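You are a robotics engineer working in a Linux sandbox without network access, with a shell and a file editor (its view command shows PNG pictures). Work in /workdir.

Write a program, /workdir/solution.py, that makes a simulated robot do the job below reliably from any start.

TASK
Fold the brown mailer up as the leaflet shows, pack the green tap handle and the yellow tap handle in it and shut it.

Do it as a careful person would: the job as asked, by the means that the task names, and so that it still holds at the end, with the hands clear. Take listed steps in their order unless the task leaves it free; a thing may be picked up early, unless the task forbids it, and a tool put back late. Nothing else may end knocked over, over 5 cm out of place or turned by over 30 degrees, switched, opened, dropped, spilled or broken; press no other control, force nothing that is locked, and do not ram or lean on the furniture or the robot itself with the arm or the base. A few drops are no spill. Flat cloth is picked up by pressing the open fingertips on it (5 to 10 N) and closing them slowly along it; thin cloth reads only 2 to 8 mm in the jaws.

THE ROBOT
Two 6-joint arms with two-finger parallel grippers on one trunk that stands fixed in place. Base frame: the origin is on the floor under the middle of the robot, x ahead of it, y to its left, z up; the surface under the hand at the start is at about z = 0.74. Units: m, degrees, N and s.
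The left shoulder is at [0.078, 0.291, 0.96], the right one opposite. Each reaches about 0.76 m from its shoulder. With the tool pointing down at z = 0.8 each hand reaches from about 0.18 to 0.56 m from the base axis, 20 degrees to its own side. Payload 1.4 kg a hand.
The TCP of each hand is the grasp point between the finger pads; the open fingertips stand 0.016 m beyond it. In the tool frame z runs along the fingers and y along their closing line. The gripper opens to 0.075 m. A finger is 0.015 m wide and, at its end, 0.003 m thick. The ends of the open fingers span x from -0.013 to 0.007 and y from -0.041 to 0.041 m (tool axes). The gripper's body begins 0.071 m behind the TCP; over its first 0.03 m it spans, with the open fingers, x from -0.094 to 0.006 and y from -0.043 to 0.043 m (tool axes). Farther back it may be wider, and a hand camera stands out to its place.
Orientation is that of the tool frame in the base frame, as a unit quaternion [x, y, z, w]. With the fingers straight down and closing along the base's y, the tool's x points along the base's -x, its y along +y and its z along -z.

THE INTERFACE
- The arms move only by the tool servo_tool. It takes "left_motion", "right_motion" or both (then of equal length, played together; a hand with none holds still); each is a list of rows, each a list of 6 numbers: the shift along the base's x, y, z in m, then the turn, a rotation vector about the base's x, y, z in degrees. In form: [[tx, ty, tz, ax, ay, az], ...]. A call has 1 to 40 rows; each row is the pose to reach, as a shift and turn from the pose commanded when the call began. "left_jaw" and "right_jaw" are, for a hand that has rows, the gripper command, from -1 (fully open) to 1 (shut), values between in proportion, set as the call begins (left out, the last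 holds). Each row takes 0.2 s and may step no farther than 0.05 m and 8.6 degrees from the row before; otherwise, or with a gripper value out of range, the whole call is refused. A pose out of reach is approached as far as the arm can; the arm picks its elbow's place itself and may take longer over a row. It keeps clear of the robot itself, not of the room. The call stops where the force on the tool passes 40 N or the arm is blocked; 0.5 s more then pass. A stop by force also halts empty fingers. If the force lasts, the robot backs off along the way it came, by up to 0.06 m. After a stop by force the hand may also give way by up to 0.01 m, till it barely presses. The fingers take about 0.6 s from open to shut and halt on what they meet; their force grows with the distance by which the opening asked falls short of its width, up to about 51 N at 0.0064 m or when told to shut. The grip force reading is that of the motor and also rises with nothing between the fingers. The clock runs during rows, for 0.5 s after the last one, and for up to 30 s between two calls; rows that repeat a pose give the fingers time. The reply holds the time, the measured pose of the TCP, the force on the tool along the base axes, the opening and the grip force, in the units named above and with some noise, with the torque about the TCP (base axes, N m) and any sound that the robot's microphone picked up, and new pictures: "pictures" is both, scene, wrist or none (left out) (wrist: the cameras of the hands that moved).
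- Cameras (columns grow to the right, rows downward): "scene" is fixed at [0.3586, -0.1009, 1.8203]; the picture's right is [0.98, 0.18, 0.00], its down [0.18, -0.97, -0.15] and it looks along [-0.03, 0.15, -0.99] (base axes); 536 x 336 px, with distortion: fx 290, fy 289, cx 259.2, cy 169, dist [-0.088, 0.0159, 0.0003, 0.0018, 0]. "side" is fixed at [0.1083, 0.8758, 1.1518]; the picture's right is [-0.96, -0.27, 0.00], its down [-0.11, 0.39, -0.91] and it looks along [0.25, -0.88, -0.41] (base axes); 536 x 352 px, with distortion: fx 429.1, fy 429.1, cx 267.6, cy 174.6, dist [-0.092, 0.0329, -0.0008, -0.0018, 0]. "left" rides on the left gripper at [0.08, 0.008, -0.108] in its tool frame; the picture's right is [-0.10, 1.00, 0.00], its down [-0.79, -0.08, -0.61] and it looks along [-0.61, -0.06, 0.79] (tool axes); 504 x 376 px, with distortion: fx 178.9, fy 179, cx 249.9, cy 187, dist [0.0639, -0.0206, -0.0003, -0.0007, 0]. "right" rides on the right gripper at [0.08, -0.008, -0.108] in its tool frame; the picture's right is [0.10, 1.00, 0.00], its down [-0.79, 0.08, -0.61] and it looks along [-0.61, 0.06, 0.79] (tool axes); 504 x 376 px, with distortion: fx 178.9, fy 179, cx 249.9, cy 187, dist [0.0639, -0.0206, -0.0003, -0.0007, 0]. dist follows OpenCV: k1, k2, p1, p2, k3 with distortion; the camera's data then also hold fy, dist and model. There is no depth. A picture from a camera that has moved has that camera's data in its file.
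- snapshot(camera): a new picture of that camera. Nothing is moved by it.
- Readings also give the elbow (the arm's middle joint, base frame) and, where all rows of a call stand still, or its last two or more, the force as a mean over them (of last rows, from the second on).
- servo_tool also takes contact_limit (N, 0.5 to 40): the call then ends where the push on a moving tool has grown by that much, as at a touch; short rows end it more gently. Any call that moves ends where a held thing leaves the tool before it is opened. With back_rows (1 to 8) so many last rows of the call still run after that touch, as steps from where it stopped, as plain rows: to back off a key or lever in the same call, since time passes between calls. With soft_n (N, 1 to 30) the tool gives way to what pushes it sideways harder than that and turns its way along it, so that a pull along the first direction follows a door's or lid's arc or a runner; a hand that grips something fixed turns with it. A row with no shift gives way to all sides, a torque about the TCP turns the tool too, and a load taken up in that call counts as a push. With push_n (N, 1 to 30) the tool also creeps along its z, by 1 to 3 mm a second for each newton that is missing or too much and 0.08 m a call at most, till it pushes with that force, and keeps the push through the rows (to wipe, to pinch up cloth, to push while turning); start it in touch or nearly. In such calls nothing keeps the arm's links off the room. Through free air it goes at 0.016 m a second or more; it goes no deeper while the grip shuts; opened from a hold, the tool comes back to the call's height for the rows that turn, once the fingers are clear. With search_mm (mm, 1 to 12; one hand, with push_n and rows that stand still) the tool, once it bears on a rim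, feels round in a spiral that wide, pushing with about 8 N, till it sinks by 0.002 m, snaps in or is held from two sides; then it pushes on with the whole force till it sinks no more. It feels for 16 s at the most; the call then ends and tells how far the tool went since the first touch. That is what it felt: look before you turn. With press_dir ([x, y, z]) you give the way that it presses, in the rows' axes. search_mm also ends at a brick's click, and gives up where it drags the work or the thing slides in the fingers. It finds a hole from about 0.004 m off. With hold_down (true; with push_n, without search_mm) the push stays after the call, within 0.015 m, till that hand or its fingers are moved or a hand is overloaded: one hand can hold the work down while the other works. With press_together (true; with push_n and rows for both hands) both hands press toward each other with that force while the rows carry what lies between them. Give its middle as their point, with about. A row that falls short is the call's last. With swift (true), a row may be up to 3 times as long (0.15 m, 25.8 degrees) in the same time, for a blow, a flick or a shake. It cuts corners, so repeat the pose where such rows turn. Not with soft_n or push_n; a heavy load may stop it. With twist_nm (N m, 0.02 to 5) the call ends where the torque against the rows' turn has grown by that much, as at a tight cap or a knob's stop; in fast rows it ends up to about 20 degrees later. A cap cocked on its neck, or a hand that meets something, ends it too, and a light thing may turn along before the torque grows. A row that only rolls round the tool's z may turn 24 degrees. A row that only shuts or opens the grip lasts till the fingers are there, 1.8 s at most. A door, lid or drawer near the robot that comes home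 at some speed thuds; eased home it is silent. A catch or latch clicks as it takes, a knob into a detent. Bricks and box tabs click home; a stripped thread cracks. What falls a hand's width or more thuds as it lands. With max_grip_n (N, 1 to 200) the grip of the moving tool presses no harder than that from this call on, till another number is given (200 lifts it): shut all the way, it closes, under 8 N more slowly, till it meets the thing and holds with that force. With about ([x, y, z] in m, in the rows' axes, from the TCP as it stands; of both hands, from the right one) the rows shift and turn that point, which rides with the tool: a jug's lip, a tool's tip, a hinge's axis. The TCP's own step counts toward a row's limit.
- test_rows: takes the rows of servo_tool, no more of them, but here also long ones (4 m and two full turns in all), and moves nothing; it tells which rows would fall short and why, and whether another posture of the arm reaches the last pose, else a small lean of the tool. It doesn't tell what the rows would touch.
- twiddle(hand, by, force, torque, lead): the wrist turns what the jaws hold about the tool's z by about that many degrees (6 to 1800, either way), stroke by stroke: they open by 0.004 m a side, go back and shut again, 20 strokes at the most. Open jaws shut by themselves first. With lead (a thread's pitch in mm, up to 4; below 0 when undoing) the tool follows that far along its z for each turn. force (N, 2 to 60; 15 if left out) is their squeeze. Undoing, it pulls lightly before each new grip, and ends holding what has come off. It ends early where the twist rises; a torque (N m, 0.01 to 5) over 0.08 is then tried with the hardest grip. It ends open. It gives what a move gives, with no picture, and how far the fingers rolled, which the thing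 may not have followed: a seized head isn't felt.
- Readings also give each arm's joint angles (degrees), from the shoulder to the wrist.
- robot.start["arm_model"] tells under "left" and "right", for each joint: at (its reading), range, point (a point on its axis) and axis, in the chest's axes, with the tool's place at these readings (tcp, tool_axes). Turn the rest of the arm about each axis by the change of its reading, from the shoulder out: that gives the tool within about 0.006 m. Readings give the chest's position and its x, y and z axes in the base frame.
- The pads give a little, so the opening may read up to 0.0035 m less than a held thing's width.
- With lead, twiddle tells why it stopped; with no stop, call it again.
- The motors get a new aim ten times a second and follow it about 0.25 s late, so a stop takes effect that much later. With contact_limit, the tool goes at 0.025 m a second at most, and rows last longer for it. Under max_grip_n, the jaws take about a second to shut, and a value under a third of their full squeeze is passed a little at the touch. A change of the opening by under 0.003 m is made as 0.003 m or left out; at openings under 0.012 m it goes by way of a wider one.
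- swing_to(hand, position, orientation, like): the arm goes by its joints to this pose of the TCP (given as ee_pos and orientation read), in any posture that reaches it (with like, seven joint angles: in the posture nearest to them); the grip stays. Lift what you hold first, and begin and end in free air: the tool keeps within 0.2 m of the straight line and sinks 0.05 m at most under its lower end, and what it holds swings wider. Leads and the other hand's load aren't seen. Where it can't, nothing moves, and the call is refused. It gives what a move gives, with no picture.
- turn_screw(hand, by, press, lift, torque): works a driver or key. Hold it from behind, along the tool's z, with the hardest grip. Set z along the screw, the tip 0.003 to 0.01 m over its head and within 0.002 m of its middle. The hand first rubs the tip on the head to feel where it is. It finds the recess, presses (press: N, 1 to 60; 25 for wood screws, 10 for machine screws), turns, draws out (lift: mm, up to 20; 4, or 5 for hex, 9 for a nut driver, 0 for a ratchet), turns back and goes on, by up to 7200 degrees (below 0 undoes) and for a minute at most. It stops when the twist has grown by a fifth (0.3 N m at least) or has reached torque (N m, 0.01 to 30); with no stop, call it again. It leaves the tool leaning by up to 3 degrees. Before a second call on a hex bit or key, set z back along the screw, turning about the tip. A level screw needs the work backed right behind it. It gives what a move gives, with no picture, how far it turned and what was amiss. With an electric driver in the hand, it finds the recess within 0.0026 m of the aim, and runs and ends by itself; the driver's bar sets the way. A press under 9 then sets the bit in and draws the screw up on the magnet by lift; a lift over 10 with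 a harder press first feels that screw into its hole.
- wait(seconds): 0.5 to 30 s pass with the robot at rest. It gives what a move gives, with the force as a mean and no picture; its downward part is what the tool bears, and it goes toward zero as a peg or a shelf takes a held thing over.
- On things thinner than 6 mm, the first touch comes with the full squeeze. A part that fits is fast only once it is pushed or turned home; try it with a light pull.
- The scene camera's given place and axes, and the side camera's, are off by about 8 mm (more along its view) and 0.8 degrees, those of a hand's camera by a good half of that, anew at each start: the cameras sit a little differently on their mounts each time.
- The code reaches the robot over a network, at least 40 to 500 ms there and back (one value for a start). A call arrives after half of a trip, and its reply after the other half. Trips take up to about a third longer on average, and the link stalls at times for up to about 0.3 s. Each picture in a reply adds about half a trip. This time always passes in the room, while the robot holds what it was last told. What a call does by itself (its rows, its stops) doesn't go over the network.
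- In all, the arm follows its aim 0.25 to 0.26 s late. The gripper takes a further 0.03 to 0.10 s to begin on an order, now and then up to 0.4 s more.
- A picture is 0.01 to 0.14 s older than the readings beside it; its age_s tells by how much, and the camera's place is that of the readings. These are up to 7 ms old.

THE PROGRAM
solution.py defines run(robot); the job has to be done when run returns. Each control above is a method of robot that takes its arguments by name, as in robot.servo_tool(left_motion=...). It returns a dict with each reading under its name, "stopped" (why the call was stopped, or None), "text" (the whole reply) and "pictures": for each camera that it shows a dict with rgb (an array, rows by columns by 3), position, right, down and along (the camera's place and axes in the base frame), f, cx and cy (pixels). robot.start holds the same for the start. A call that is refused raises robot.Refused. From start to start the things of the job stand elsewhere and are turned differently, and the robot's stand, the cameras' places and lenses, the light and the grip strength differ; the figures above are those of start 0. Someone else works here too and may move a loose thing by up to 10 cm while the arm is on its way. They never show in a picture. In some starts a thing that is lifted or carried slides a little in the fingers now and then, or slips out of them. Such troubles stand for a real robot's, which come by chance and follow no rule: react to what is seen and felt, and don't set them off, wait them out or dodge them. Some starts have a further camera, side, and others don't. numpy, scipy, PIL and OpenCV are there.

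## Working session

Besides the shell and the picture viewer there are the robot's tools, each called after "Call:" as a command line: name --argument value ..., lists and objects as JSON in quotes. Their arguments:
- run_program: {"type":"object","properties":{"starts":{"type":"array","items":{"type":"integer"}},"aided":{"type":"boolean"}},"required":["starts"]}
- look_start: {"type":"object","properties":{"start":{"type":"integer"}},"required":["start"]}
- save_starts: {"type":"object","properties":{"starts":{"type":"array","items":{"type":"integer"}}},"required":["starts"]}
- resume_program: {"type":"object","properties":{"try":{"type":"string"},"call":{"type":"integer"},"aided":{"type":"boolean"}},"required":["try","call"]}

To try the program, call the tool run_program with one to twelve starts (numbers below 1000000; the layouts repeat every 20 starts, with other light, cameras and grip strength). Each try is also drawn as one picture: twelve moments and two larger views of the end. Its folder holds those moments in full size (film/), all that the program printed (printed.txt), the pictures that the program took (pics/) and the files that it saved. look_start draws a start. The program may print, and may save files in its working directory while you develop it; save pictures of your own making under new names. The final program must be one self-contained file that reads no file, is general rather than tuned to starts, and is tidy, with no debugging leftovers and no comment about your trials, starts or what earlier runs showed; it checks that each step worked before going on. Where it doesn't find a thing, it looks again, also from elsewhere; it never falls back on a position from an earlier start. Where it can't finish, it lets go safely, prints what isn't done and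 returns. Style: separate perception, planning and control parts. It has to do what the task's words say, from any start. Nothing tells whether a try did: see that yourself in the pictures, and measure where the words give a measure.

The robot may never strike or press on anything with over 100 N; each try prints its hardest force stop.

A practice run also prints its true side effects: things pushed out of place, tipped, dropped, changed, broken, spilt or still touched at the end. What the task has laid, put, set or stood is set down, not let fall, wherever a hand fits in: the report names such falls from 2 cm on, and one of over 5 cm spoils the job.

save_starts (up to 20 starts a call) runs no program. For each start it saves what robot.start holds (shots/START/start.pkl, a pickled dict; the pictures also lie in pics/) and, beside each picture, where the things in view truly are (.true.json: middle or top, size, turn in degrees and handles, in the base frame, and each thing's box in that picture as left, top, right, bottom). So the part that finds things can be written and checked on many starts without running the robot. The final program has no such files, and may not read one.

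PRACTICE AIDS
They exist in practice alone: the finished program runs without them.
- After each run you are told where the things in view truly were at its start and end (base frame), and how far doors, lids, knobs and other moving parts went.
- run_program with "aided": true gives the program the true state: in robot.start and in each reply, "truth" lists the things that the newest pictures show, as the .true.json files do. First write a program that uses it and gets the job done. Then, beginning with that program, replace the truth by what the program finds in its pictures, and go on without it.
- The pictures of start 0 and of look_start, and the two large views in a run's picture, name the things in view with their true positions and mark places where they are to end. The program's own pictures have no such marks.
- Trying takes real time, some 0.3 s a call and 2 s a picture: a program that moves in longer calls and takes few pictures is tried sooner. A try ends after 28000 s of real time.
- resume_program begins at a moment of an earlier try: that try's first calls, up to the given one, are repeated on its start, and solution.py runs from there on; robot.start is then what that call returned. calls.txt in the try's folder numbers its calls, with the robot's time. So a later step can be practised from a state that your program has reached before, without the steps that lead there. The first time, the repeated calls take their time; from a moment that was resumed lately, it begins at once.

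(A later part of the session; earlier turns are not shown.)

```bash
cd /workdir; wc -l src/*.py dev/*.py; cat mk.sh; cat src/10_geometry.py
```

```text
   212 src/10_geometry.py
   162 src/20_kinematics.py
   213 src/30_perception.py
    88 src/32_finding.py
    62 src/35_calibration.py
    63 src/40_planning.py
    91 src/45_routes.py
   328 src/47_moves.py
   214 src/50_control.py
   105 src/55_bench.py
   404 src/58_job.py
    18 dev/a1.py
    31 dev/a2.py
    19 dev/a3.py
    14 dev/a4.py
    29 dev/a5.py
    10 dev/a6.py
    17 dev/a7.py
    20 dev/a8.py
    14 dev/a9.py
    68 dev/aid.py
  1966 dev/all.py
    10 dev/base.py
    19 dev/d1.py
    13 dev/d10.py
     6 dev/d11.py
    19 dev/d2.py
    13 dev/d3.py
     9 dev/d4.py
     8 dev/d5.py
    12 dev/d6.py
    19 dev/d7.py
    13 dev/d8.py
     8 dev/d9.py
    78 dev/design.py
    55 dev/dry.py
    15 dev/e1.py
    34 dev/e10.py
    24 dev/e11.py
    32 dev/e12.py
    34 dev/e13.py
    23 dev/e14.py
    33 dev/e15.py
    35 dev/e16.py
    27 dev/e17.py
     8 dev/e18.py
    10 dev/e19.py
    25 dev/e2.py
     3 dev/e20.py
    15 dev/e21.py
    26 dev/e22.py
     5 dev/e23.py
    10 dev/e24.py
     7 dev/e25.py
     5 dev/e26.py
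     5 dev/e27.py
    10 dev/e3.py
    29 dev/e4.py
    13 dev/e5.py
    38 dev/e6.py
    27 dev/e7.py
    13 dev/e8.py
    38 dev/e9.py
     9 dev/ed.py
    41 dev/fit0.py
    24 dev/grid.py
    11 dev/h1.py
     9 dev/h2.py
    10 dev/h3.py
    11 dev/h4.py
    10 dev/h5.py
     9 dev/h6.py
    25 dev/kin0.py
    14 dev/l.py
   217 dev/lab.py
    34 dev/lib.py
    62 dev/lib0.py
    76 dev/lid.py
    24 dev/p1.py
    55 dev/rect.py
    10 dev/scan.py
    18 dev/sheet.py
    11 dev/top.py
    13 dev/top2.py
  5667 total
#!/bin/bash
# mk.sh "python settings" : the dev build
cd /workdir; cat src/[1-5]*.py dev/lib.py dev/aid.py > solution.py; echo "$1" >> solution.py; python3 -c "import ast;ast.parse(open('solution.py').read())"
import re
from copy import copy
from functools import lru_cache

import cv2
import numpy as np
from scipy.ndimage import gaussian_filter1d, map_coordinates
from scipy.optimize import least_squares
from scipy.sparse.csgraph import dijkstra
from scipy.spatial import ConvexHull, cKDTree


class Trouble(Exception):
    """A step cannot be done or did not work."""


class Unreachable(Trouble):
    """An arm cannot get to a pose."""


# ======================================================================================
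# Geometry: lengths in mm, angles in degrees, poses as 4 x 4 matrices
# ======================================================================================

HANDS = ("left", "right")
SIDE = {"left": 1, "right": -1}
OTHER = {"left": "right", "right": "left"}
TABLE_Z = 740.0


def sin(angle):
    return np.sin(np.radians(angle))


def cos(angle):
    return np.cos(np.radians(angle))


def wrap(angle):
    return (angle + 180.0) % 360.0 - 180.0


def unit(v):
    v = np.asarray(v, float)
    return v / (np.linalg.norm(v, axis=-1, keepdims=True) + 1e-12)


def rotation(vector):
    """Rotation matrix of a rotation vector."""
    return cv2.Rodrigues(np.radians(np.asarray(vector, float)))[0]


def rotation_vector(matrix):
    m = matrix[:3, :3]
    v = np.array([m[2, 1] - m[1, 2], m[0, 2] - m[2, 0], m[1, 0] - m[0, 1]]) / 2
    s, c = np.linalg.norm(v), (np.trace(m) - 1) / 2
    if c < -0.99:
        return np.degrees(cv2.Rodrigues(np.ascontiguousarray(m))[0].ravel())
    return np.degrees(v * (np.arctan2(s, c) / s if s > 1e-9 else 1.0))


def pose(matrix=None, position=(0, 0, 0)):
    t = np.eye(4)
    if matrix is not None:
        t[:3, :3] = matrix
    t[:3, 3] = position
    return t


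def planar(x, y, yaw, z=TABLE_Z):
    return pose(rotation([0, 0, yaw]), (x, y, z))


def yaw_of(t):
    return np.degrees(np.arctan2(t[1, 0], t[0, 0]))


def place_of(t):
    return np.array([t[0, 3], t[1, 3], yaw_of(t)])


def turn_about(point, vector):
    r = rotation(vector)
    return pose(r, point - r @ point)


def inverse(t):
    return pose(t[:3, :3].T, -t[:3, :3].T @ t[:3, 3])


def carry(t, points):
    return np.asarray(points, float) @ t[:3, :3].T + t[:3, 3]


def axes(z, x):
    """Tool axes with the fingers along z and the flat side of the fingers toward x."""
    z = unit(z)
    x = unit(np.asarray(x, float) - z * np.dot(x, z))
    return np.stack([x, np.cross(z, x), z], axis=1)


# ======================================================================================
# The mailer. Its frame: origin on the table under the middle of the floor panel,
# x toward the lid, y along the long side, z up.
# ======================================================================================

CARD = 3.0
FRONT_X, BACK_X, LID_X, TUCK_X, BLANK_END = -51.5, 51.5, 112.6, 212.2, 266.5
EAR_Y, WING_Y, OUTER_Y, TOP_Y, INNER_Y, RIM_Y = 99.9, 91.9, 103.3, 164.3, 171.1, 230.0
FRONT_EDGE = -113.0
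CUT, FOLD = True, False


def mailer_panels():
    """name: (parent, point on the crease, axis of the crease, outline), parents first."""
    def whole(half, closing):
        back = [(x, -y, half[i - 1][2] if i else closing) for i, (x, y, _) in enumerate(half)]
        return half + back[::-1]

    panels = {
        "floor": (None, None, None, whole([(FRONT_X, OUTER_Y, FOLD), (BACK_X, OUTER_Y, FOLD)], FOLD)),
        "front": ("floor", (FRONT_X, 0), (0, 1), whole(
            [(-102.5, 2, CUT), (-104, 5.5, CUT), (-107.5, 9.3, CUT), (FRONT_EDGE, 11, CUT),
             (FRONT_EDGE, EAR_Y, FOLD), (FRONT_X, EAR_Y, FOLD)], CUT)),
        "back": ("floor", (BACK_X, 0), (0, -1), whole([(BACK_X, EAR_Y, FOLD), (LID_X, EAR_Y, FOLD)], FOLD)),
        "lid": ("back", (LID_X, 0), (0, -1), whole([(LID_X, WING_Y, FOLD), (TUCK_X, WING_Y, FOLD)], FOLD)),
        "tuck": ("lid", (TUCK_X, 0), (0, -1), whole(
            [(TUCK_X, 88.5, CUT), (248, 88.5, CUT), (256, 85, CUT), (263, 78, CUT), (BLANK_END, 68, CUT)], FOLD)),
    }
    sided = {
        "front ear": ("front", EAR_Y, [(-111.5, EAR_Y, CUT), (-111, 123, CUT), (-96, 146, CUT), (-58, 146, CUT),
                                       (-55, 143, CUT), (-55, EAR_Y, FOLD)]),
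        "back ear": ("back", EAR_Y, [(55, EAR_Y, CUT), (55, 143, CUT), (58, 146, CUT), (95, 146, CUT),
                                     (109.5, 124, CUT), (110.5, EAR_Y, FOLD)]),
        "wing": ("lid", WING_Y, [(115, WING_Y, CUT), (116, 101, CUT), (120, 112, CUT), (127, 122, CUT),
                                 (137, 131, CUT), (147, 138, CUT), (157, 144, CUT), (187, 144, CUT),
                                 (205.5, WING_Y, FOLD)]),
        "outer": ("floor", OUTER_Y, [(-52.5, OUTER_Y, CUT), (-52.5, TOP_Y, FOLD), (52.5, TOP_Y, CUT),
                                     (52.5, OUTER_Y, FOLD)]),
        "top": ("outer", TOP_Y, [(-48.5, TOP_Y, CUT), (-48.3, INNER_Y, FOLD), (48.3, INNER_Y, CUT),
                                 (48.5, TOP_Y, FOLD)]),
        "inner": ("top", INNER_Y, [(-48.3, INNER_Y, CUT), (-46, RIM_Y, CUT), (-10, RIM_Y, CUT), (-9, 233.5, CUT),
                                   (9, 233.5, CUT), (10, RIM_Y, CUT), (46, RIM_Y, CUT), (48.3, INNER_Y, FOLD)]),
    }
    for hand, s in SIDE.items():
        for name, (parent, y, outline) in sided.items():
            parent = parent if parent in panels else f"{hand} {parent}"
            panels[f"{hand} {name}"] = (parent, (0, s * y), (s, 0), [(u, s * v, cut) for u, v, cut in outline])
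    return panels


PANELS = mailer_panels()


def panel_poses(folds):
    """Where each panel is in the mailer's frame, as a move from its place in the flat blank."""
    poses = {}
    for name, (parent, point, axis, _) in PANELS.items():
        if parent is None:
            poses[name] = np.eye(4)
        else:
            poses[name] = poses[parent] @ turn_about(np.array([*point, CARD / 2]),
                                                     np.array([*axis, 0.0]) * folds.get(name, 0.0))
    return poses


def fill(corners, spacing):
    """Points all over a polygon, and along its sides."""
    corners = np.array([c[:2] for c in corners], np.float32)
    grid = np.stack(np.meshgrid(*map(np.arange, corners.min(axis=0), corners.max(axis=0), [spacing] * 2)), axis=-1)
    points = [p for p in grid.reshape(-1, 2) if cv2.pointPolygonTest(corners, tuple(map(float, p)), False) > 0]
    for a, b in zip(corners, np.roll(corners, -1, axis=0)):
        points += list(np.linspace(a, b, int(np.linalg.norm(b - a) / spacing) + 1, endpoint=False))
    return np.array(points)


def at_height(points, z):
    return np.c_[points, np.full(len(points), z)]


def lattice(xs, ys):
    return np.stack(np.meshgrid(xs, ys), axis=-1).reshape(-1, 2)


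PANEL_POINTS = {name: at_height(fill(panel[3], 5.0), CARD / 2) for name, panel in PANELS.items()}


def mailer_points(folds):
    return np.vstack([carry(t, PANEL_POINTS[name]) for name, t in panel_poses(folds).items()])


# ======================================================================================
# A tap handle. Its frame: origin on the table under its middle, x toward the paddle's end.
# The leaflet. Its frame: origin at the middle of its foot, x the way that it leans.
# ======================================================================================

HANDLES = {"green": "left", "yellow": "right"}
HANDLE_TOP, HANDLE_WIDTH = 18.0, 35.0
HANDLE_PROFILE = np.array([(-75, 8), (-61, 8), (-60, 9.5), (-29, 9.8), (-1, 17), (68, 19), (75, 14)])
HANDLE_OUTLINE = np.vstack([HANDLE_PROFILE, HANDLE_PROFILE[::-1] * [1, -1]])
HANDLE_POINTS = np.vstack([at_height(fill(HANDLE_OUTLINE, 8.0), z) for z in (0, HANDLE_TOP)])
LEAFLET_WIDTH, LEAFLET_LENGTH, LEAFLET_LEAN = 420.0, 297.0, 25.0


def on_leaflet(points):
    """Points given by their way up the leaflet and across it."""
    return np.c_[points[:, 0] * sin(LEAFLET_LEAN), points[:, 1], points[:, 0] * cos(LEAFLET_LEAN)]


LEAFLET_POINTS = on_leaflet(lattice(np.linspace(0, LEAFLET_LENGTH, 31), np.linspace(-0.5, 0.5, 43) * LEAFLET_WIDTH))
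```

```bash
cd /workdir; cat src/55_bench.py src/58_job.py
```

```text
class Bench:
    """The hands at the table: what is known of the things on it, and moves in the mailer's frame."""

    def __init__(self, rig):
        self.rig = rig
        self.place = self.leaflet = None
        self.folds = {name: 0.0 for name in PANELS if name != "floor"}
        self.handles = {}

    def world(self, hand, step):
        step, frame = as_step(step), self.place @ MIRROR[hand]
        return Step(frame @ step.pose @ MIRROR[hand], frame[:3, :3] @ step.push)

    def local(self, hand, measured=False):
        """Where a hand is meant to be, or is, in the frame of its moves."""
        arm = self.rig.arms[hand]
        return MIRROR[hand] @ inverse(self.place) @ (arm.pose if measured else arm.target) @ MIRROR[hand]

    def go(self, hand, path, opening=None, **options):
        self.rig.move({hand: [self.world(hand, step) for step in path]},
                      jaws=None if opening is None else {hand: opening}, **options)

    def follow(self, hand, path, **options):
        self.rig.follow({hand: [self.world(hand, step) for step in path]}, **options)

    def withdraw(self, hand, *shifts, back=0.0, speed=15.0):
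        """Stops pushing, draws the tool back along its fingers and then shifts it."""
        tool = self.local(hand)
        self.go(hand, [tool, drawn_back(tool, back)] + [shifted(drawn_back(tool, back), s) for s in shifts], speed=speed)

    def obstacles(self):
        return np.vstack([carry(self.place, mailer_points(self.folds)), carry(self.leaflet, LEAFLET_POINTS)]
                         + [carry(place, HANDLE_POINTS) for place in self.handles.values()])

    def router(self, hand, opening, things):
        arm = self.rig.arms[hand]
        return Router(arm.chain, SIDE[hand], max(arm.opening, opening), things,
                      np.vstack(self.rig.arms[OTHER[hand]].parts))

    def travel(self, hand, tool, opening=None):
        """Takes a hand through free air to a pose in the base frame."""
        arm = self.rig.arms[hand]
        path = self.router(hand, opening or 0.0, self.obstacles()).plan(arm.goal, tool)
        self.rig.move({hand: path}, speed=40, spin=8, jaws=None if opening is None else {hand: opening}, free=True)

    def approach(self, hand, step, opening=None):
        self.travel(hand, self.world(hand, step).pose, opening)

    def step_aside(self, *hands):
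        for hand in hands:
            self.travel(hand, aside(hand), JAW_SPAN)

    def look(self, camera):
        """A picture, with the arms and the leaflet left out of account."""
        view = self.rig.look(camera)
        if self.leaflet is not None:
            view.hide([carry(self.leaflet, LEAFLET_POINTS)], 6)
        return view

    def look_out(self, hand):
        self.travel(hand, lookout(hand, self.place), JAW_SPAN)

    def survey(self, looker=None, expected=None):
        """Measures the mailer's place and folds anew. A free hand may go to where it sees it well."""
        self.folds.update(expected or {})
        if looker:
            self.look_out(looker)
        self.measure([self.look(camera) for camera in ("scene", *HANDS)], list(expected or {}))

    def locate(self, colour):
        """Finds a handle, first near where it was and then anywhere, from elsewhere if need be."""
        hand = HANDLES[colour]
        near = self.handles[colour][:3, 3] if colour in self.handles else None
        for viewpoint in [None, aside(hand)] + searching(hand):
            if viewpoint is not None:
                self.travel(hand, viewpoint, JAW_SPAN)
            for camera in (hand, "scene"):
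                place, fit = find_handle(self.look(camera), colour, near if viewpoint is None else None)
                if fit > 0.33:
                    self.handles[colour] = place
                    return
        raise Trouble(f"the {colour} handle is nowhere to be seen")

    def hold(self, hand, spot):
        """Presses the mailer on the table with a hand's fingertips."""
        lean, point, force, opening = HOLDS[spot]
        point = np.array([*point, CARD])
        self.approach(hand, touching(lean, point, clear=70), opening)
        self.go(hand, [touching(lean, point, clear=9)], free=True)
        self.rig.settle(hand)
        self.go(hand, [touching(lean, point), touching(lean, point, force=force)], speed=3)

    def let_go(self, hand):
        self.withdraw(hand, (0, 0, 70))

    def pinch(self, hand, what, thinnest=1.0, thickest=4.5):
        self.rig.grip(hand, 0)
        if not thinnest < self.rig.arms[hand].opening < thickest:
            raise Trouble(f"the {hand} fingers did not get hold of {what}")

    def require(self, fold, low, high=180.0):
        if not low < self.folds[fold] < high:
            raise Trouble(f"the crease of the {fold} stands at {self.folds[fold]:.0f} degrees")


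class Job(Bench):
    """The steps of the job."""

    def find_things(self):
        self.rig.move({hand: [aside(hand)] for hand in HANDS}, jaws=dict.fromkeys(HANDS, JAW_SPAN), free=True)
        view = self.rig.look("scene")
        self.place, fit = find_blank(view, (400, 0, 0), (260, 300, 180))
        view.hide([carry(self.place, points) for points in PANEL_POINTS.values()], 2)
        self.leaflet, fit = find_leaflet(view)
        for colour in HANDLES:
            place, fit = find_handle(view, colour)
            if fit > 0.25:
                self.handles[colour] = place

    def calibrate(self):
        """Measures the errors of the arms and the cameras by looking at the flat blank."""
        middle = planar(np.clip(self.place[0, 3], 320, 400), np.clip(self.place[1, 3], -60, 60), 0)
        views = {hand: [] for hand in HANDS}
        for hand in HANDS:
            for look in CALIBRATION_LOOKS:
                try:
                    self.travel(hand, middle @ MIRROR[hand] @ look @ MIRROR[hand])
                except Unreachable:
                    continue
                views[hand].append(self.rig.look(hand))
            self.step_aside(hand)
        scene = self.rig.look("scene")
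        offsets, mounts, self.place = calibrate_arms(self.rig.arms, views, self.place)
        for hand, arm in self.rig.arms.items():
            arm.chain, arm.mount = arm.nominal.corrected(offsets[hand]), mounts[hand]
        self.rig.scene = calibrate_fixed(scene, self.place)
        correction = inverse(find_blank(scene, place_of(self.place), (64, 64, 12))[0])
        self.leaflet = self.place @ correction @ self.leaflet
        self.handles = {colour: self.place @ correction @ place for colour, place in self.handles.items()}

    # ---- the handles ----

    def plan_carry(self, colour, goals):
        """A grasp, and the places by which the handle goes from where it lies to the end of one of the goals."""
        hand, place = HANDLES[colour], self.handles[colour]
        router = self.router(hand, JAW_SPAN, carry(self.leaflet, LEAFLET_POINTS))
        for grasp in handle_grasps():
            for way in sorted((way for goal in goals for way in carrying(place, goal)), key=turning):
                tools = [shifted(place @ grasp, HOVER), place @ grasp] + [stop @ grasp for stop in way]
                if router.allows(self.rig.arms[hand].q, tools + [shifted(tools[-1], HOVER)]):
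                    return grasp, way
        raise Trouble(f"the {colour} handle is out of reach")

    def pick(self, colour, goals):
        """Takes hold of a handle, after a last look at it from just above."""
        hand = HANDLES[colour]
        arm = self.rig.arms[hand]
        for _ in range(5):
            self.locate(colour)
            grasp, way = self.plan_carry(colour, goals)
            tool = self.handles[colour] @ grasp
            if row_count(arm.target, shifted(tool, HOVER), 20, 10) == 1:
                break
            self.travel(hand, shifted(tool, HOVER), JAW_SPAN)
        self.rig.move({hand: [shifted(tool, 28 * UP)]}, jaws={hand: JAW_SPAN}, free=True)
        self.rig.settle(hand)
        self.rig.move({hand: [tool]}, speed=8)
        self.pinch(hand, f"the {colour} handle", HANDLE_WIDTH - 7, HANDLE_WIDTH + 5)
        return grasp, way

    def move_handle(self, colour, goals, release):
        """Carries a handle low over the table, sets it down and lets go by opening the fingers so wide."""
        hand = HANDLES[colour]
        arm = self.rig.arms[hand]
        grasp, way = self.pick(colour, goals)
        tools = [stop @ grasp for stop in way]
        self.rig.move({hand: tools[:1]}, speed=8)
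        self.rig.move({hand: tools[1:-1]}, speed=20)
        self.rig.settle(hand)
        self.look(hand)
        self.rig.move({hand: tools[-1:]}, speed=8)
        self.rig.grip(hand, release)
        self.rig.move({hand: [shifted(tools[-1], way[-1][:3, :3] @ HOVER)]}, speed=12)
        self.handles[colour] = planar(*place_of(way[-1]))
        self.locate(colour)

    def park_handles(self):
        """Lays the handles beside the room that the folding needs."""
        for colour, hand in HANDLES.items():
            self.move_handle(colour, berths(hand), JAW_SPAN)
            self.step_aside(hand)

    def pack_handles(self):
        for colour, hand in HANDLES.items():
            self.survey(hand)
            self.move_handle(colour, packings(hand, self.place), HANDLE_WIDTH + 7)
            self.step_aside(hand)

    # ---- moving the mailer ----

    def room_to_leaflet(self):
        """The least x of the leaflet's foot straight ahead of the robot."""
        foot = carry(self.leaflet, LEAFLET_POINTS[LEAFLET_POINTS[:, 2] == 0])
        return foot[np.argsort(np.abs(foot[:, 1]))[:20], 0].min()

    def slide(self, x, yaw=0.0):
        """Slides the mailer to straight ahead of the robot, with its lid pointing away."""
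        goal = planar(x, 0, yaw)
        for _ in range(8):
            if np.linalg.norm((goal - self.place)[:2, 3]) < 8 and abs(yaw_of(self.place) - yaw) < 2:
                return
            paths, end = sliding(self.place, goal)
            for hand, path in paths.items():
                self.travel(hand, shifted(path[0].pose, 70 * UP), 0)
            self.rig.move({hand: [shifted(path[0].pose, 9 * UP)] for hand, path in paths.items()}, free=True)
            self.rig.move({hand: [path[0].pose, Step(path[0].pose, path[0].push * UP), path[0]]
                           for hand, path in paths.items()}, speed=3)
            self.rig.follow({hand: path[1:] + path[-1:] * 6 for hand, path in paths.items()}, speed=15,
                            most=4, rows=3, gain=(0.8, 0.8, 0))
            self.rig.move({hand: [Step(path[-1].pose, path[-1].push * UP), path[-1].pose,
                                  shifted(path[-1].pose, 70 * UP)] for hand, path in paths.items()}, speed=15)
            self.place = end
            self.look_out("left")
            self.survey("right")
        raise Trouble("the mailer does not follow the fingertips")

    def square_blank(self):
        self.slide(np.clip(self.room_to_leaflet() - BLANK_END - 14, 312, 345), -2.5)

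    # ---- folding ----

    def flick(self, hand, flap):
        """Bends a flat flap up by pushing on its edge with a fingertip, so that it stays a little raised."""
        def nail():
            return carry(self.local(hand, measured=True), (5, JAW_SPAN / 2, TIP_Z)) - [0, flap.edge, 0]

        self.approach(hand, flap.nail(20, 40), JAW_SPAN)
        self.go(hand, [flap.nail(8, 12)], free=True)
        self.rig.settle(hand)
        self.go(hand, [flap.nail(8, -2), flap.nail(8, -2, (0, 0, -2))], speed=3)
        bite, arc = flap.flick(nail()[2])
        self.go(hand, bite, speed=3)
        self.go(hand, arc, speed=3)
        _, beyond, z = nail()
        self.go(hand, [flap.nail(beyond + 3, z + 2), flap.nail(10, z + 8)], speed=8)

    def scoop(self, hand, flap, what):
        """Gets the lower finger under a raised flap and pinches it."""
        self.approach(hand, flap.shovel(20, 30), flap.opening)
        self.go(hand, [flap.shovel(14, 12)], speed=15, free=True)
        self.rig.settle(hand)
        self.go(hand, [flap.shovel(12, flap.height)], speed=4, free=True)
        self.rig.settle(hand)
        self.go(hand, [flap.shovel(-flap.depth, flap.height), flap.grasp], speed=4)
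        self.pinch(hand, what)

    def crease_walls(self):
        """Swings the blank up by a wing, first at the front wall's crease and then at the back wall's."""
        worker, holder = "right", "left"
        self.hold(holder, "lid")
        self.survey(worker)
        self.flick(worker, WING)
        self.survey(worker, {"right wing": 18})
        self.require("right wing", 8)
        self.scoop(worker, WING, "a wing")
        self.let_go(holder)
        self.survey(holder, {"right wing": 40})
        self.hold(holder, "front wall")
        grasp = self.local(worker)
        self.go(worker, swinging(grasp, FRONT_X, range(5, 71, 5), 1.5) + swinging(grasp, FRONT_X, range(65, 29, -5)),
                speed=12)
        self.let_go(holder)
        self.go(worker, swinging(grasp, FRONT_X, range(25, -1, -5)), speed=12)
        self.survey(holder, {"front": 28})
        self.require("front", 12)
        self.hold(holder, "floor's front")
        self.survey()
        grasp = self.local(worker)
        self.go(worker, swinging(grasp, BACK_X, range(5, 71, 5), 2.2) + swinging(grasp, BACK_X, range(65, 31, -5)),
                speed=8)
        self.rig.grip(worker, 40)
        self.withdraw(worker, back=55)
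        self.survey(worker, {"back": 27, "lid": 0, "right wing": 27})
        self.require("back", 12)

    def raise_back_wall(self):
        """Bends the back wall far over, so that it springs back to upright. The holder bends the lid away."""
        worker, holder = "right", "left"
        under, up, down, over, back = back_wall_moves(np.clip(self.folds["back"] + 0.65 * self.folds["lid"] - 2, 18, 30))
        self.approach(worker, under[0], 0)
        self.go(worker, under, speed=15)
        self.go(worker, up, speed=12)
        self.go(worker, down, speed=8)
        self.follow(worker, over)
        (out, _, spin), point, _, _ = HOLDS["floor's front"]
        for lean in (2, -12):
            self.go(holder, [touching((out, lean, spin), np.array([*point, CARD]), force=16)], spin=3)
        self.go(worker, back, speed=6)
        self.withdraw(worker, (15, 10, 0), (22, 80, 10), speed=10)
        self.let_go(holder)
        self.survey(worker, {"back": 78, "lid": -40})
        self.require("back", 62)

    def raise_front_wall(self):
        worker, holder = "right", "left"
        self.slide(min(self.room_to_leaflet() - 168, 426))
        self.hold(holder, "floor's back")
        self.survey(worker)
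        behind, over, back = front_wall_moves(self.folds["front"])
        self.approach(worker, shifted(behind.pose, (0, 30, 70)), 0)
        self.go(worker, [behind], free=True)
        self.follow(worker, over)
        self.go(worker, back, speed=8)
        self.withdraw(worker, (0, 10, 50))
        self.let_go(holder)
        self.survey(worker, {"front": 78})
        self.require("front", 62)

    def fold_ears(self):
        for worker in ("right", "left"):
            holder = OTHER[worker]
            self.look_out(worker)
            self.hold(holder, "floor's side")
            self.survey(worker)
            for wall in ("front", "back"):
                fold, back = ear_moves(wall, self.folds[wall] + 5)
                self.approach(worker, shifted(fold[0].pose, (0, 30, 10)), 0)
                self.go(worker, fold[:1], speed=20, free=True)
                self.follow(worker, fold, speed=6, most=2, rows=3)
                self.go(worker, back, speed=8)
                self.withdraw(worker, (0, 60, 60))
                self.survey(worker, {f"{worker} {wall} ear": 90, wall: self.folds[wall] - 3})
                self.require(f"{worker} {wall} ear", 60)
            if worker == "right":
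                self.let_go(holder)

    def raise_side(self, hand):
        """Bends a side's outer wall up, so that it stays half raised."""
        top, outer = f"{hand} top", f"{hand} outer"
        self.flick(hand, SIDE_FLAP)
        self.survey(hand, {top: 22, f"{hand} inner": 6})
        self.scoop(hand, SIDE_FLAP, "a side wall")
        self.go(hand, SIDE_FLAP.raising(), speed=10)
        self.rig.grip(hand, 40)
        self.withdraw(hand, (0, 50, 0), back=45)
        self.survey(hand, {outer: 42, top: 25})
        self.require(outer, 25)

    def press_ears(self, hand):
        """Presses the ears on the hand's side level, which draws the front and back walls upright."""
        self.approach(hand, on_ears(120), 64)
        self.go(hand, [on_ears(74)], free=True)
        self.rig.settle(hand)
        self.go(hand, [on_ears(61, 2), on_ears(60, 6)], speed=3)
        for opening, z, force in ((52, 59, 9), (40, 57, 12), (28, 54, 14), (18, 52, 15), (10, 50, 15)):
            self.go(hand, [on_ears(z, force)], opening, speed=3)

    def roll_side(self, hand):
        """Pushes the outer wall up, rolls the inner wall over the ears and presses its tab home."""
        arm, clicks = self.rig.arms[hand], self.rig.clicks
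        behind = SIDE_FLAP.behind(35, clear=6)
        self.approach(hand, shifted(behind.pose, (0, 50, 10)), 0)
        self.rig.settle(hand)
        self.go(hand, [behind] + [SIDE_FLAP.behind(angle, 2) for angle in range(44, 93, 8)], speed=8)
        for opening, step in SIDE_FLAP.rolling():
            self.go(hand, [step], opening, speed=6)
        for _ in range(4):
            self.go(hand, [SIDE_FLAP.astride(10, 28)], 0, speed=6, max_grip_n=200)
            self.rig.grip(hand, 0)
            if arm.opening < 10:
                tool = self.local(hand, measured=True)
                self.go(hand, [tool, Step(tool, -14 * UP)])
                self.rig.grip(hand, 0, max_grip_n=6)
                self.go(hand, [Step(tool, -14 * UP)])
                self.go(hand, [self.local(hand, measured=True)])
            if self.rig.clicks > clicks:
                break
            self.rig.grip(hand, arm.opening + 5)
        else:
            raise Trouble(f"the tab of the {hand} wall does not click home")
        self.rig.grip(hand, 0, max_grip_n=200)
        self.folds.update({name: angle for name, angle in BOX.items() if not name.startswith(OTHER[hand])})

    def roll_first_side(self):
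        worker, holder = "left", "right"
        self.raise_side(worker)
        self.let_go(holder)
        self.survey(holder)
        self.press_ears(holder)
        self.roll_side(worker)
        self.go(worker, [Step(self.local(worker), -10 * UP)])
        self.withdraw(holder, (0, 0, 60))

    def roll_second_side(self):
        self.survey("right")
        self.raise_side("right")
        self.roll_side("right")
        for hand in HANDS:
            self.go(hand, [self.local(hand)])
            self.rig.grip(hand, 30)
            self.withdraw(hand, (0, 0, 70))
        self.step_aside("right")

    # ---- shutting ----

    def hold_wall(self, hand):
        """Takes hold of the front wall and brings the box to where the other arm reaches the lid best."""
        self.approach(hand, shifted(WALL_GRIP, (0, 15, 45)), 36)
        self.rig.settle(hand)
        self.go(hand, [WALL_GRIP], speed=10)
        self.pinch(hand, "the front wall")
        self.lead_box(hand, planar(385, -8 * SIDE[hand], 3 * SIDE[hand]))

    def lead_box(self, hand, place):
        """Slides the box by its front wall to a place, and holds it down there."""
        self.go(hand, [self.local(hand)])
        self.place = place
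        self.follow(hand, [shifted(WALL_GRIP, UP)] * 3, speed=8, most=3)
        self.go(hand, [Step(WALL_GRIP, -10 * UP)])

    def leave_wall(self, hand):
        self.go(hand, [self.local(hand)])
        self.rig.grip(hand, 30)
        self.withdraw(hand, (0, 15, 50))

    def fold_tuck(self):
        worker, holder = "left", "right"
        self.survey(holder)
        self.hold_wall(holder)
        self.survey(worker)
        hook, grasp, fold = tuck_moves(self.folds["lid"])
        self.approach(worker, shifted(hook[0], (-5, 55, 15)), 50)
        self.rig.settle(worker)
        self.go(worker, hook, speed=10)
        self.go(worker, [grasp], 0, speed=10)
        self.pinch(worker, "the tuck flap")
        self.go(worker, fold, speed=10)
        self.rig.grip(worker, 40)
        self.withdraw(worker, back=60)
        self.survey(worker, {"lid": -4, "tuck": 54})
        self.require("tuck", 35)

    def fold_wing(self, hand):
        """Pushes a wing round and squeezes it flat on the lid, so that it springs back to a right angle."""
        lid = self.folds["lid"]
        self.approach(hand, drawn_back(behind_wing(lid, 0, clear=14).pose, 38), WING_OPENING)
        self.rig.settle(hand)
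        self.go(hand, [behind_wing(lid, 0, clear=14), behind_wing(lid, 0)], speed=10)
        for angle in (30, 60, 90, 120, 145):
            self.follow(hand, [behind_wing(lid, a, 3.2) for a in (angle - 20, angle - 10, angle)], most=3)
        for opening, depth in ((34, 8), (18, 4), (0, 3)):
            self.go(hand, [round_wing(lid, depth)], opening, speed=6)
        self.pinch(hand, "a folded wing", 4.0, 9.0)
        self.go(hand, [behind_wing(lid, 140)], WING_OPENING, speed=8)
        self.go(hand, [behind_wing(lid, angle, clear=3) for angle in range(130, 69, -10)], speed=10)
        self.withdraw(hand, back=40)
        self.survey(hand, {f"{hand} wing": 100, "lid": lid - 2})
        self.require(f"{hand} wing", 80)

    def fold_wings(self):
        self.fold_wing("left")
        self.leave_wall("right")
        self.survey("right")
        self.hold_wall("left")
        self.survey()
        self.fold_wing("right")
        self.lead_box("left", planar(362, 0, 0))
        self.leave_wall("left")

    def shut_lid(self):
        """One hand backs the box while the other leads the tuck flap in behind the front wall."""
        worker, holder = "right", "left"
        self.survey(worker)
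        self.approach(holder, shifted(backstop(clear=16).pose, (0, 60, 10)), 0)
        self.go(holder, [backstop(clear=12)], speed=15)
        self.rig.settle(holder)
        self.go(holder, [backstop(clear=-5)], speed=4)
        self.survey()
        stop, lid = self.local(holder), self.folds["lid"]
        self.approach(worker, on_flap(lid, clear=40), 60)
        self.go(worker, [on_flap(lid, clear=10)], speed=12, free=True, max_grip_n=9)
        self.follow(worker, [on_flap(lid)] + [on_flap(angle, 1.2) for angle, in between([[lid + 6], [45]], 6)],
                    speed=6, most=2, rows=3)
        for key in CLASP_KEYS:
            opening, step = clasping(*key)
            paths = {worker: [self.world(worker, step)],
                     holder: [self.world(holder, Step(stop, (-max(step.push[0] - 1, 0), 0, 0)))]}
            self.rig.move(paths, speed=5, jaws={worker: opening})
            self.rig.follow({hand: path * 2 for hand, path in paths.items()}, most=3, rows=1)
            self.peek(worker)
        for angles in ((51, 53, 55, 55),(57, 59, 59),(61, 63, 64, 64, 64)):
            self.follow(worker, [Step(clasping(angle, *key[1:])[1].pose, (2, 0, -3.5)) for angle in angles], most=4)
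        self.go(holder, [stop])
        for key in PRESS_KEYS:
            self.go(worker, [on_lid(*key)], key[3], speed=4)
        self.withdraw(worker, (0, 0, 80), speed=8)
        self.withdraw(holder, (15, 10, 0), (15, 70, 20))
        self.survey(worker, {"lid": 90, "tuck": 88, "left wing": 90, "right wing": 90})
        self.require("lid", 84)
        self.step_aside(*HANDS)


STEPS = [("find the things", Job.find_things), ("calibrate the arms", Job.calibrate),
         ("lay the handles aside", Job.park_handles), ("square the blank up", Job.square_blank),
         ("crease the front and back walls", Job.crease_walls), ("raise the back wall", Job.raise_back_wall),
         ("raise the front wall", Job.raise_front_wall), ("fold the ears in", Job.fold_ears),
         ("roll the left wall in", Job.roll_first_side), ("roll the right wall in", Job.roll_second_side),
         ("pack the handles", Job.pack_handles), ("fold the tuck flap", Job.fold_tuck),
         ("fold the wings", Job.fold_wings), ("shut the lid", Job.shut_lid)]
```

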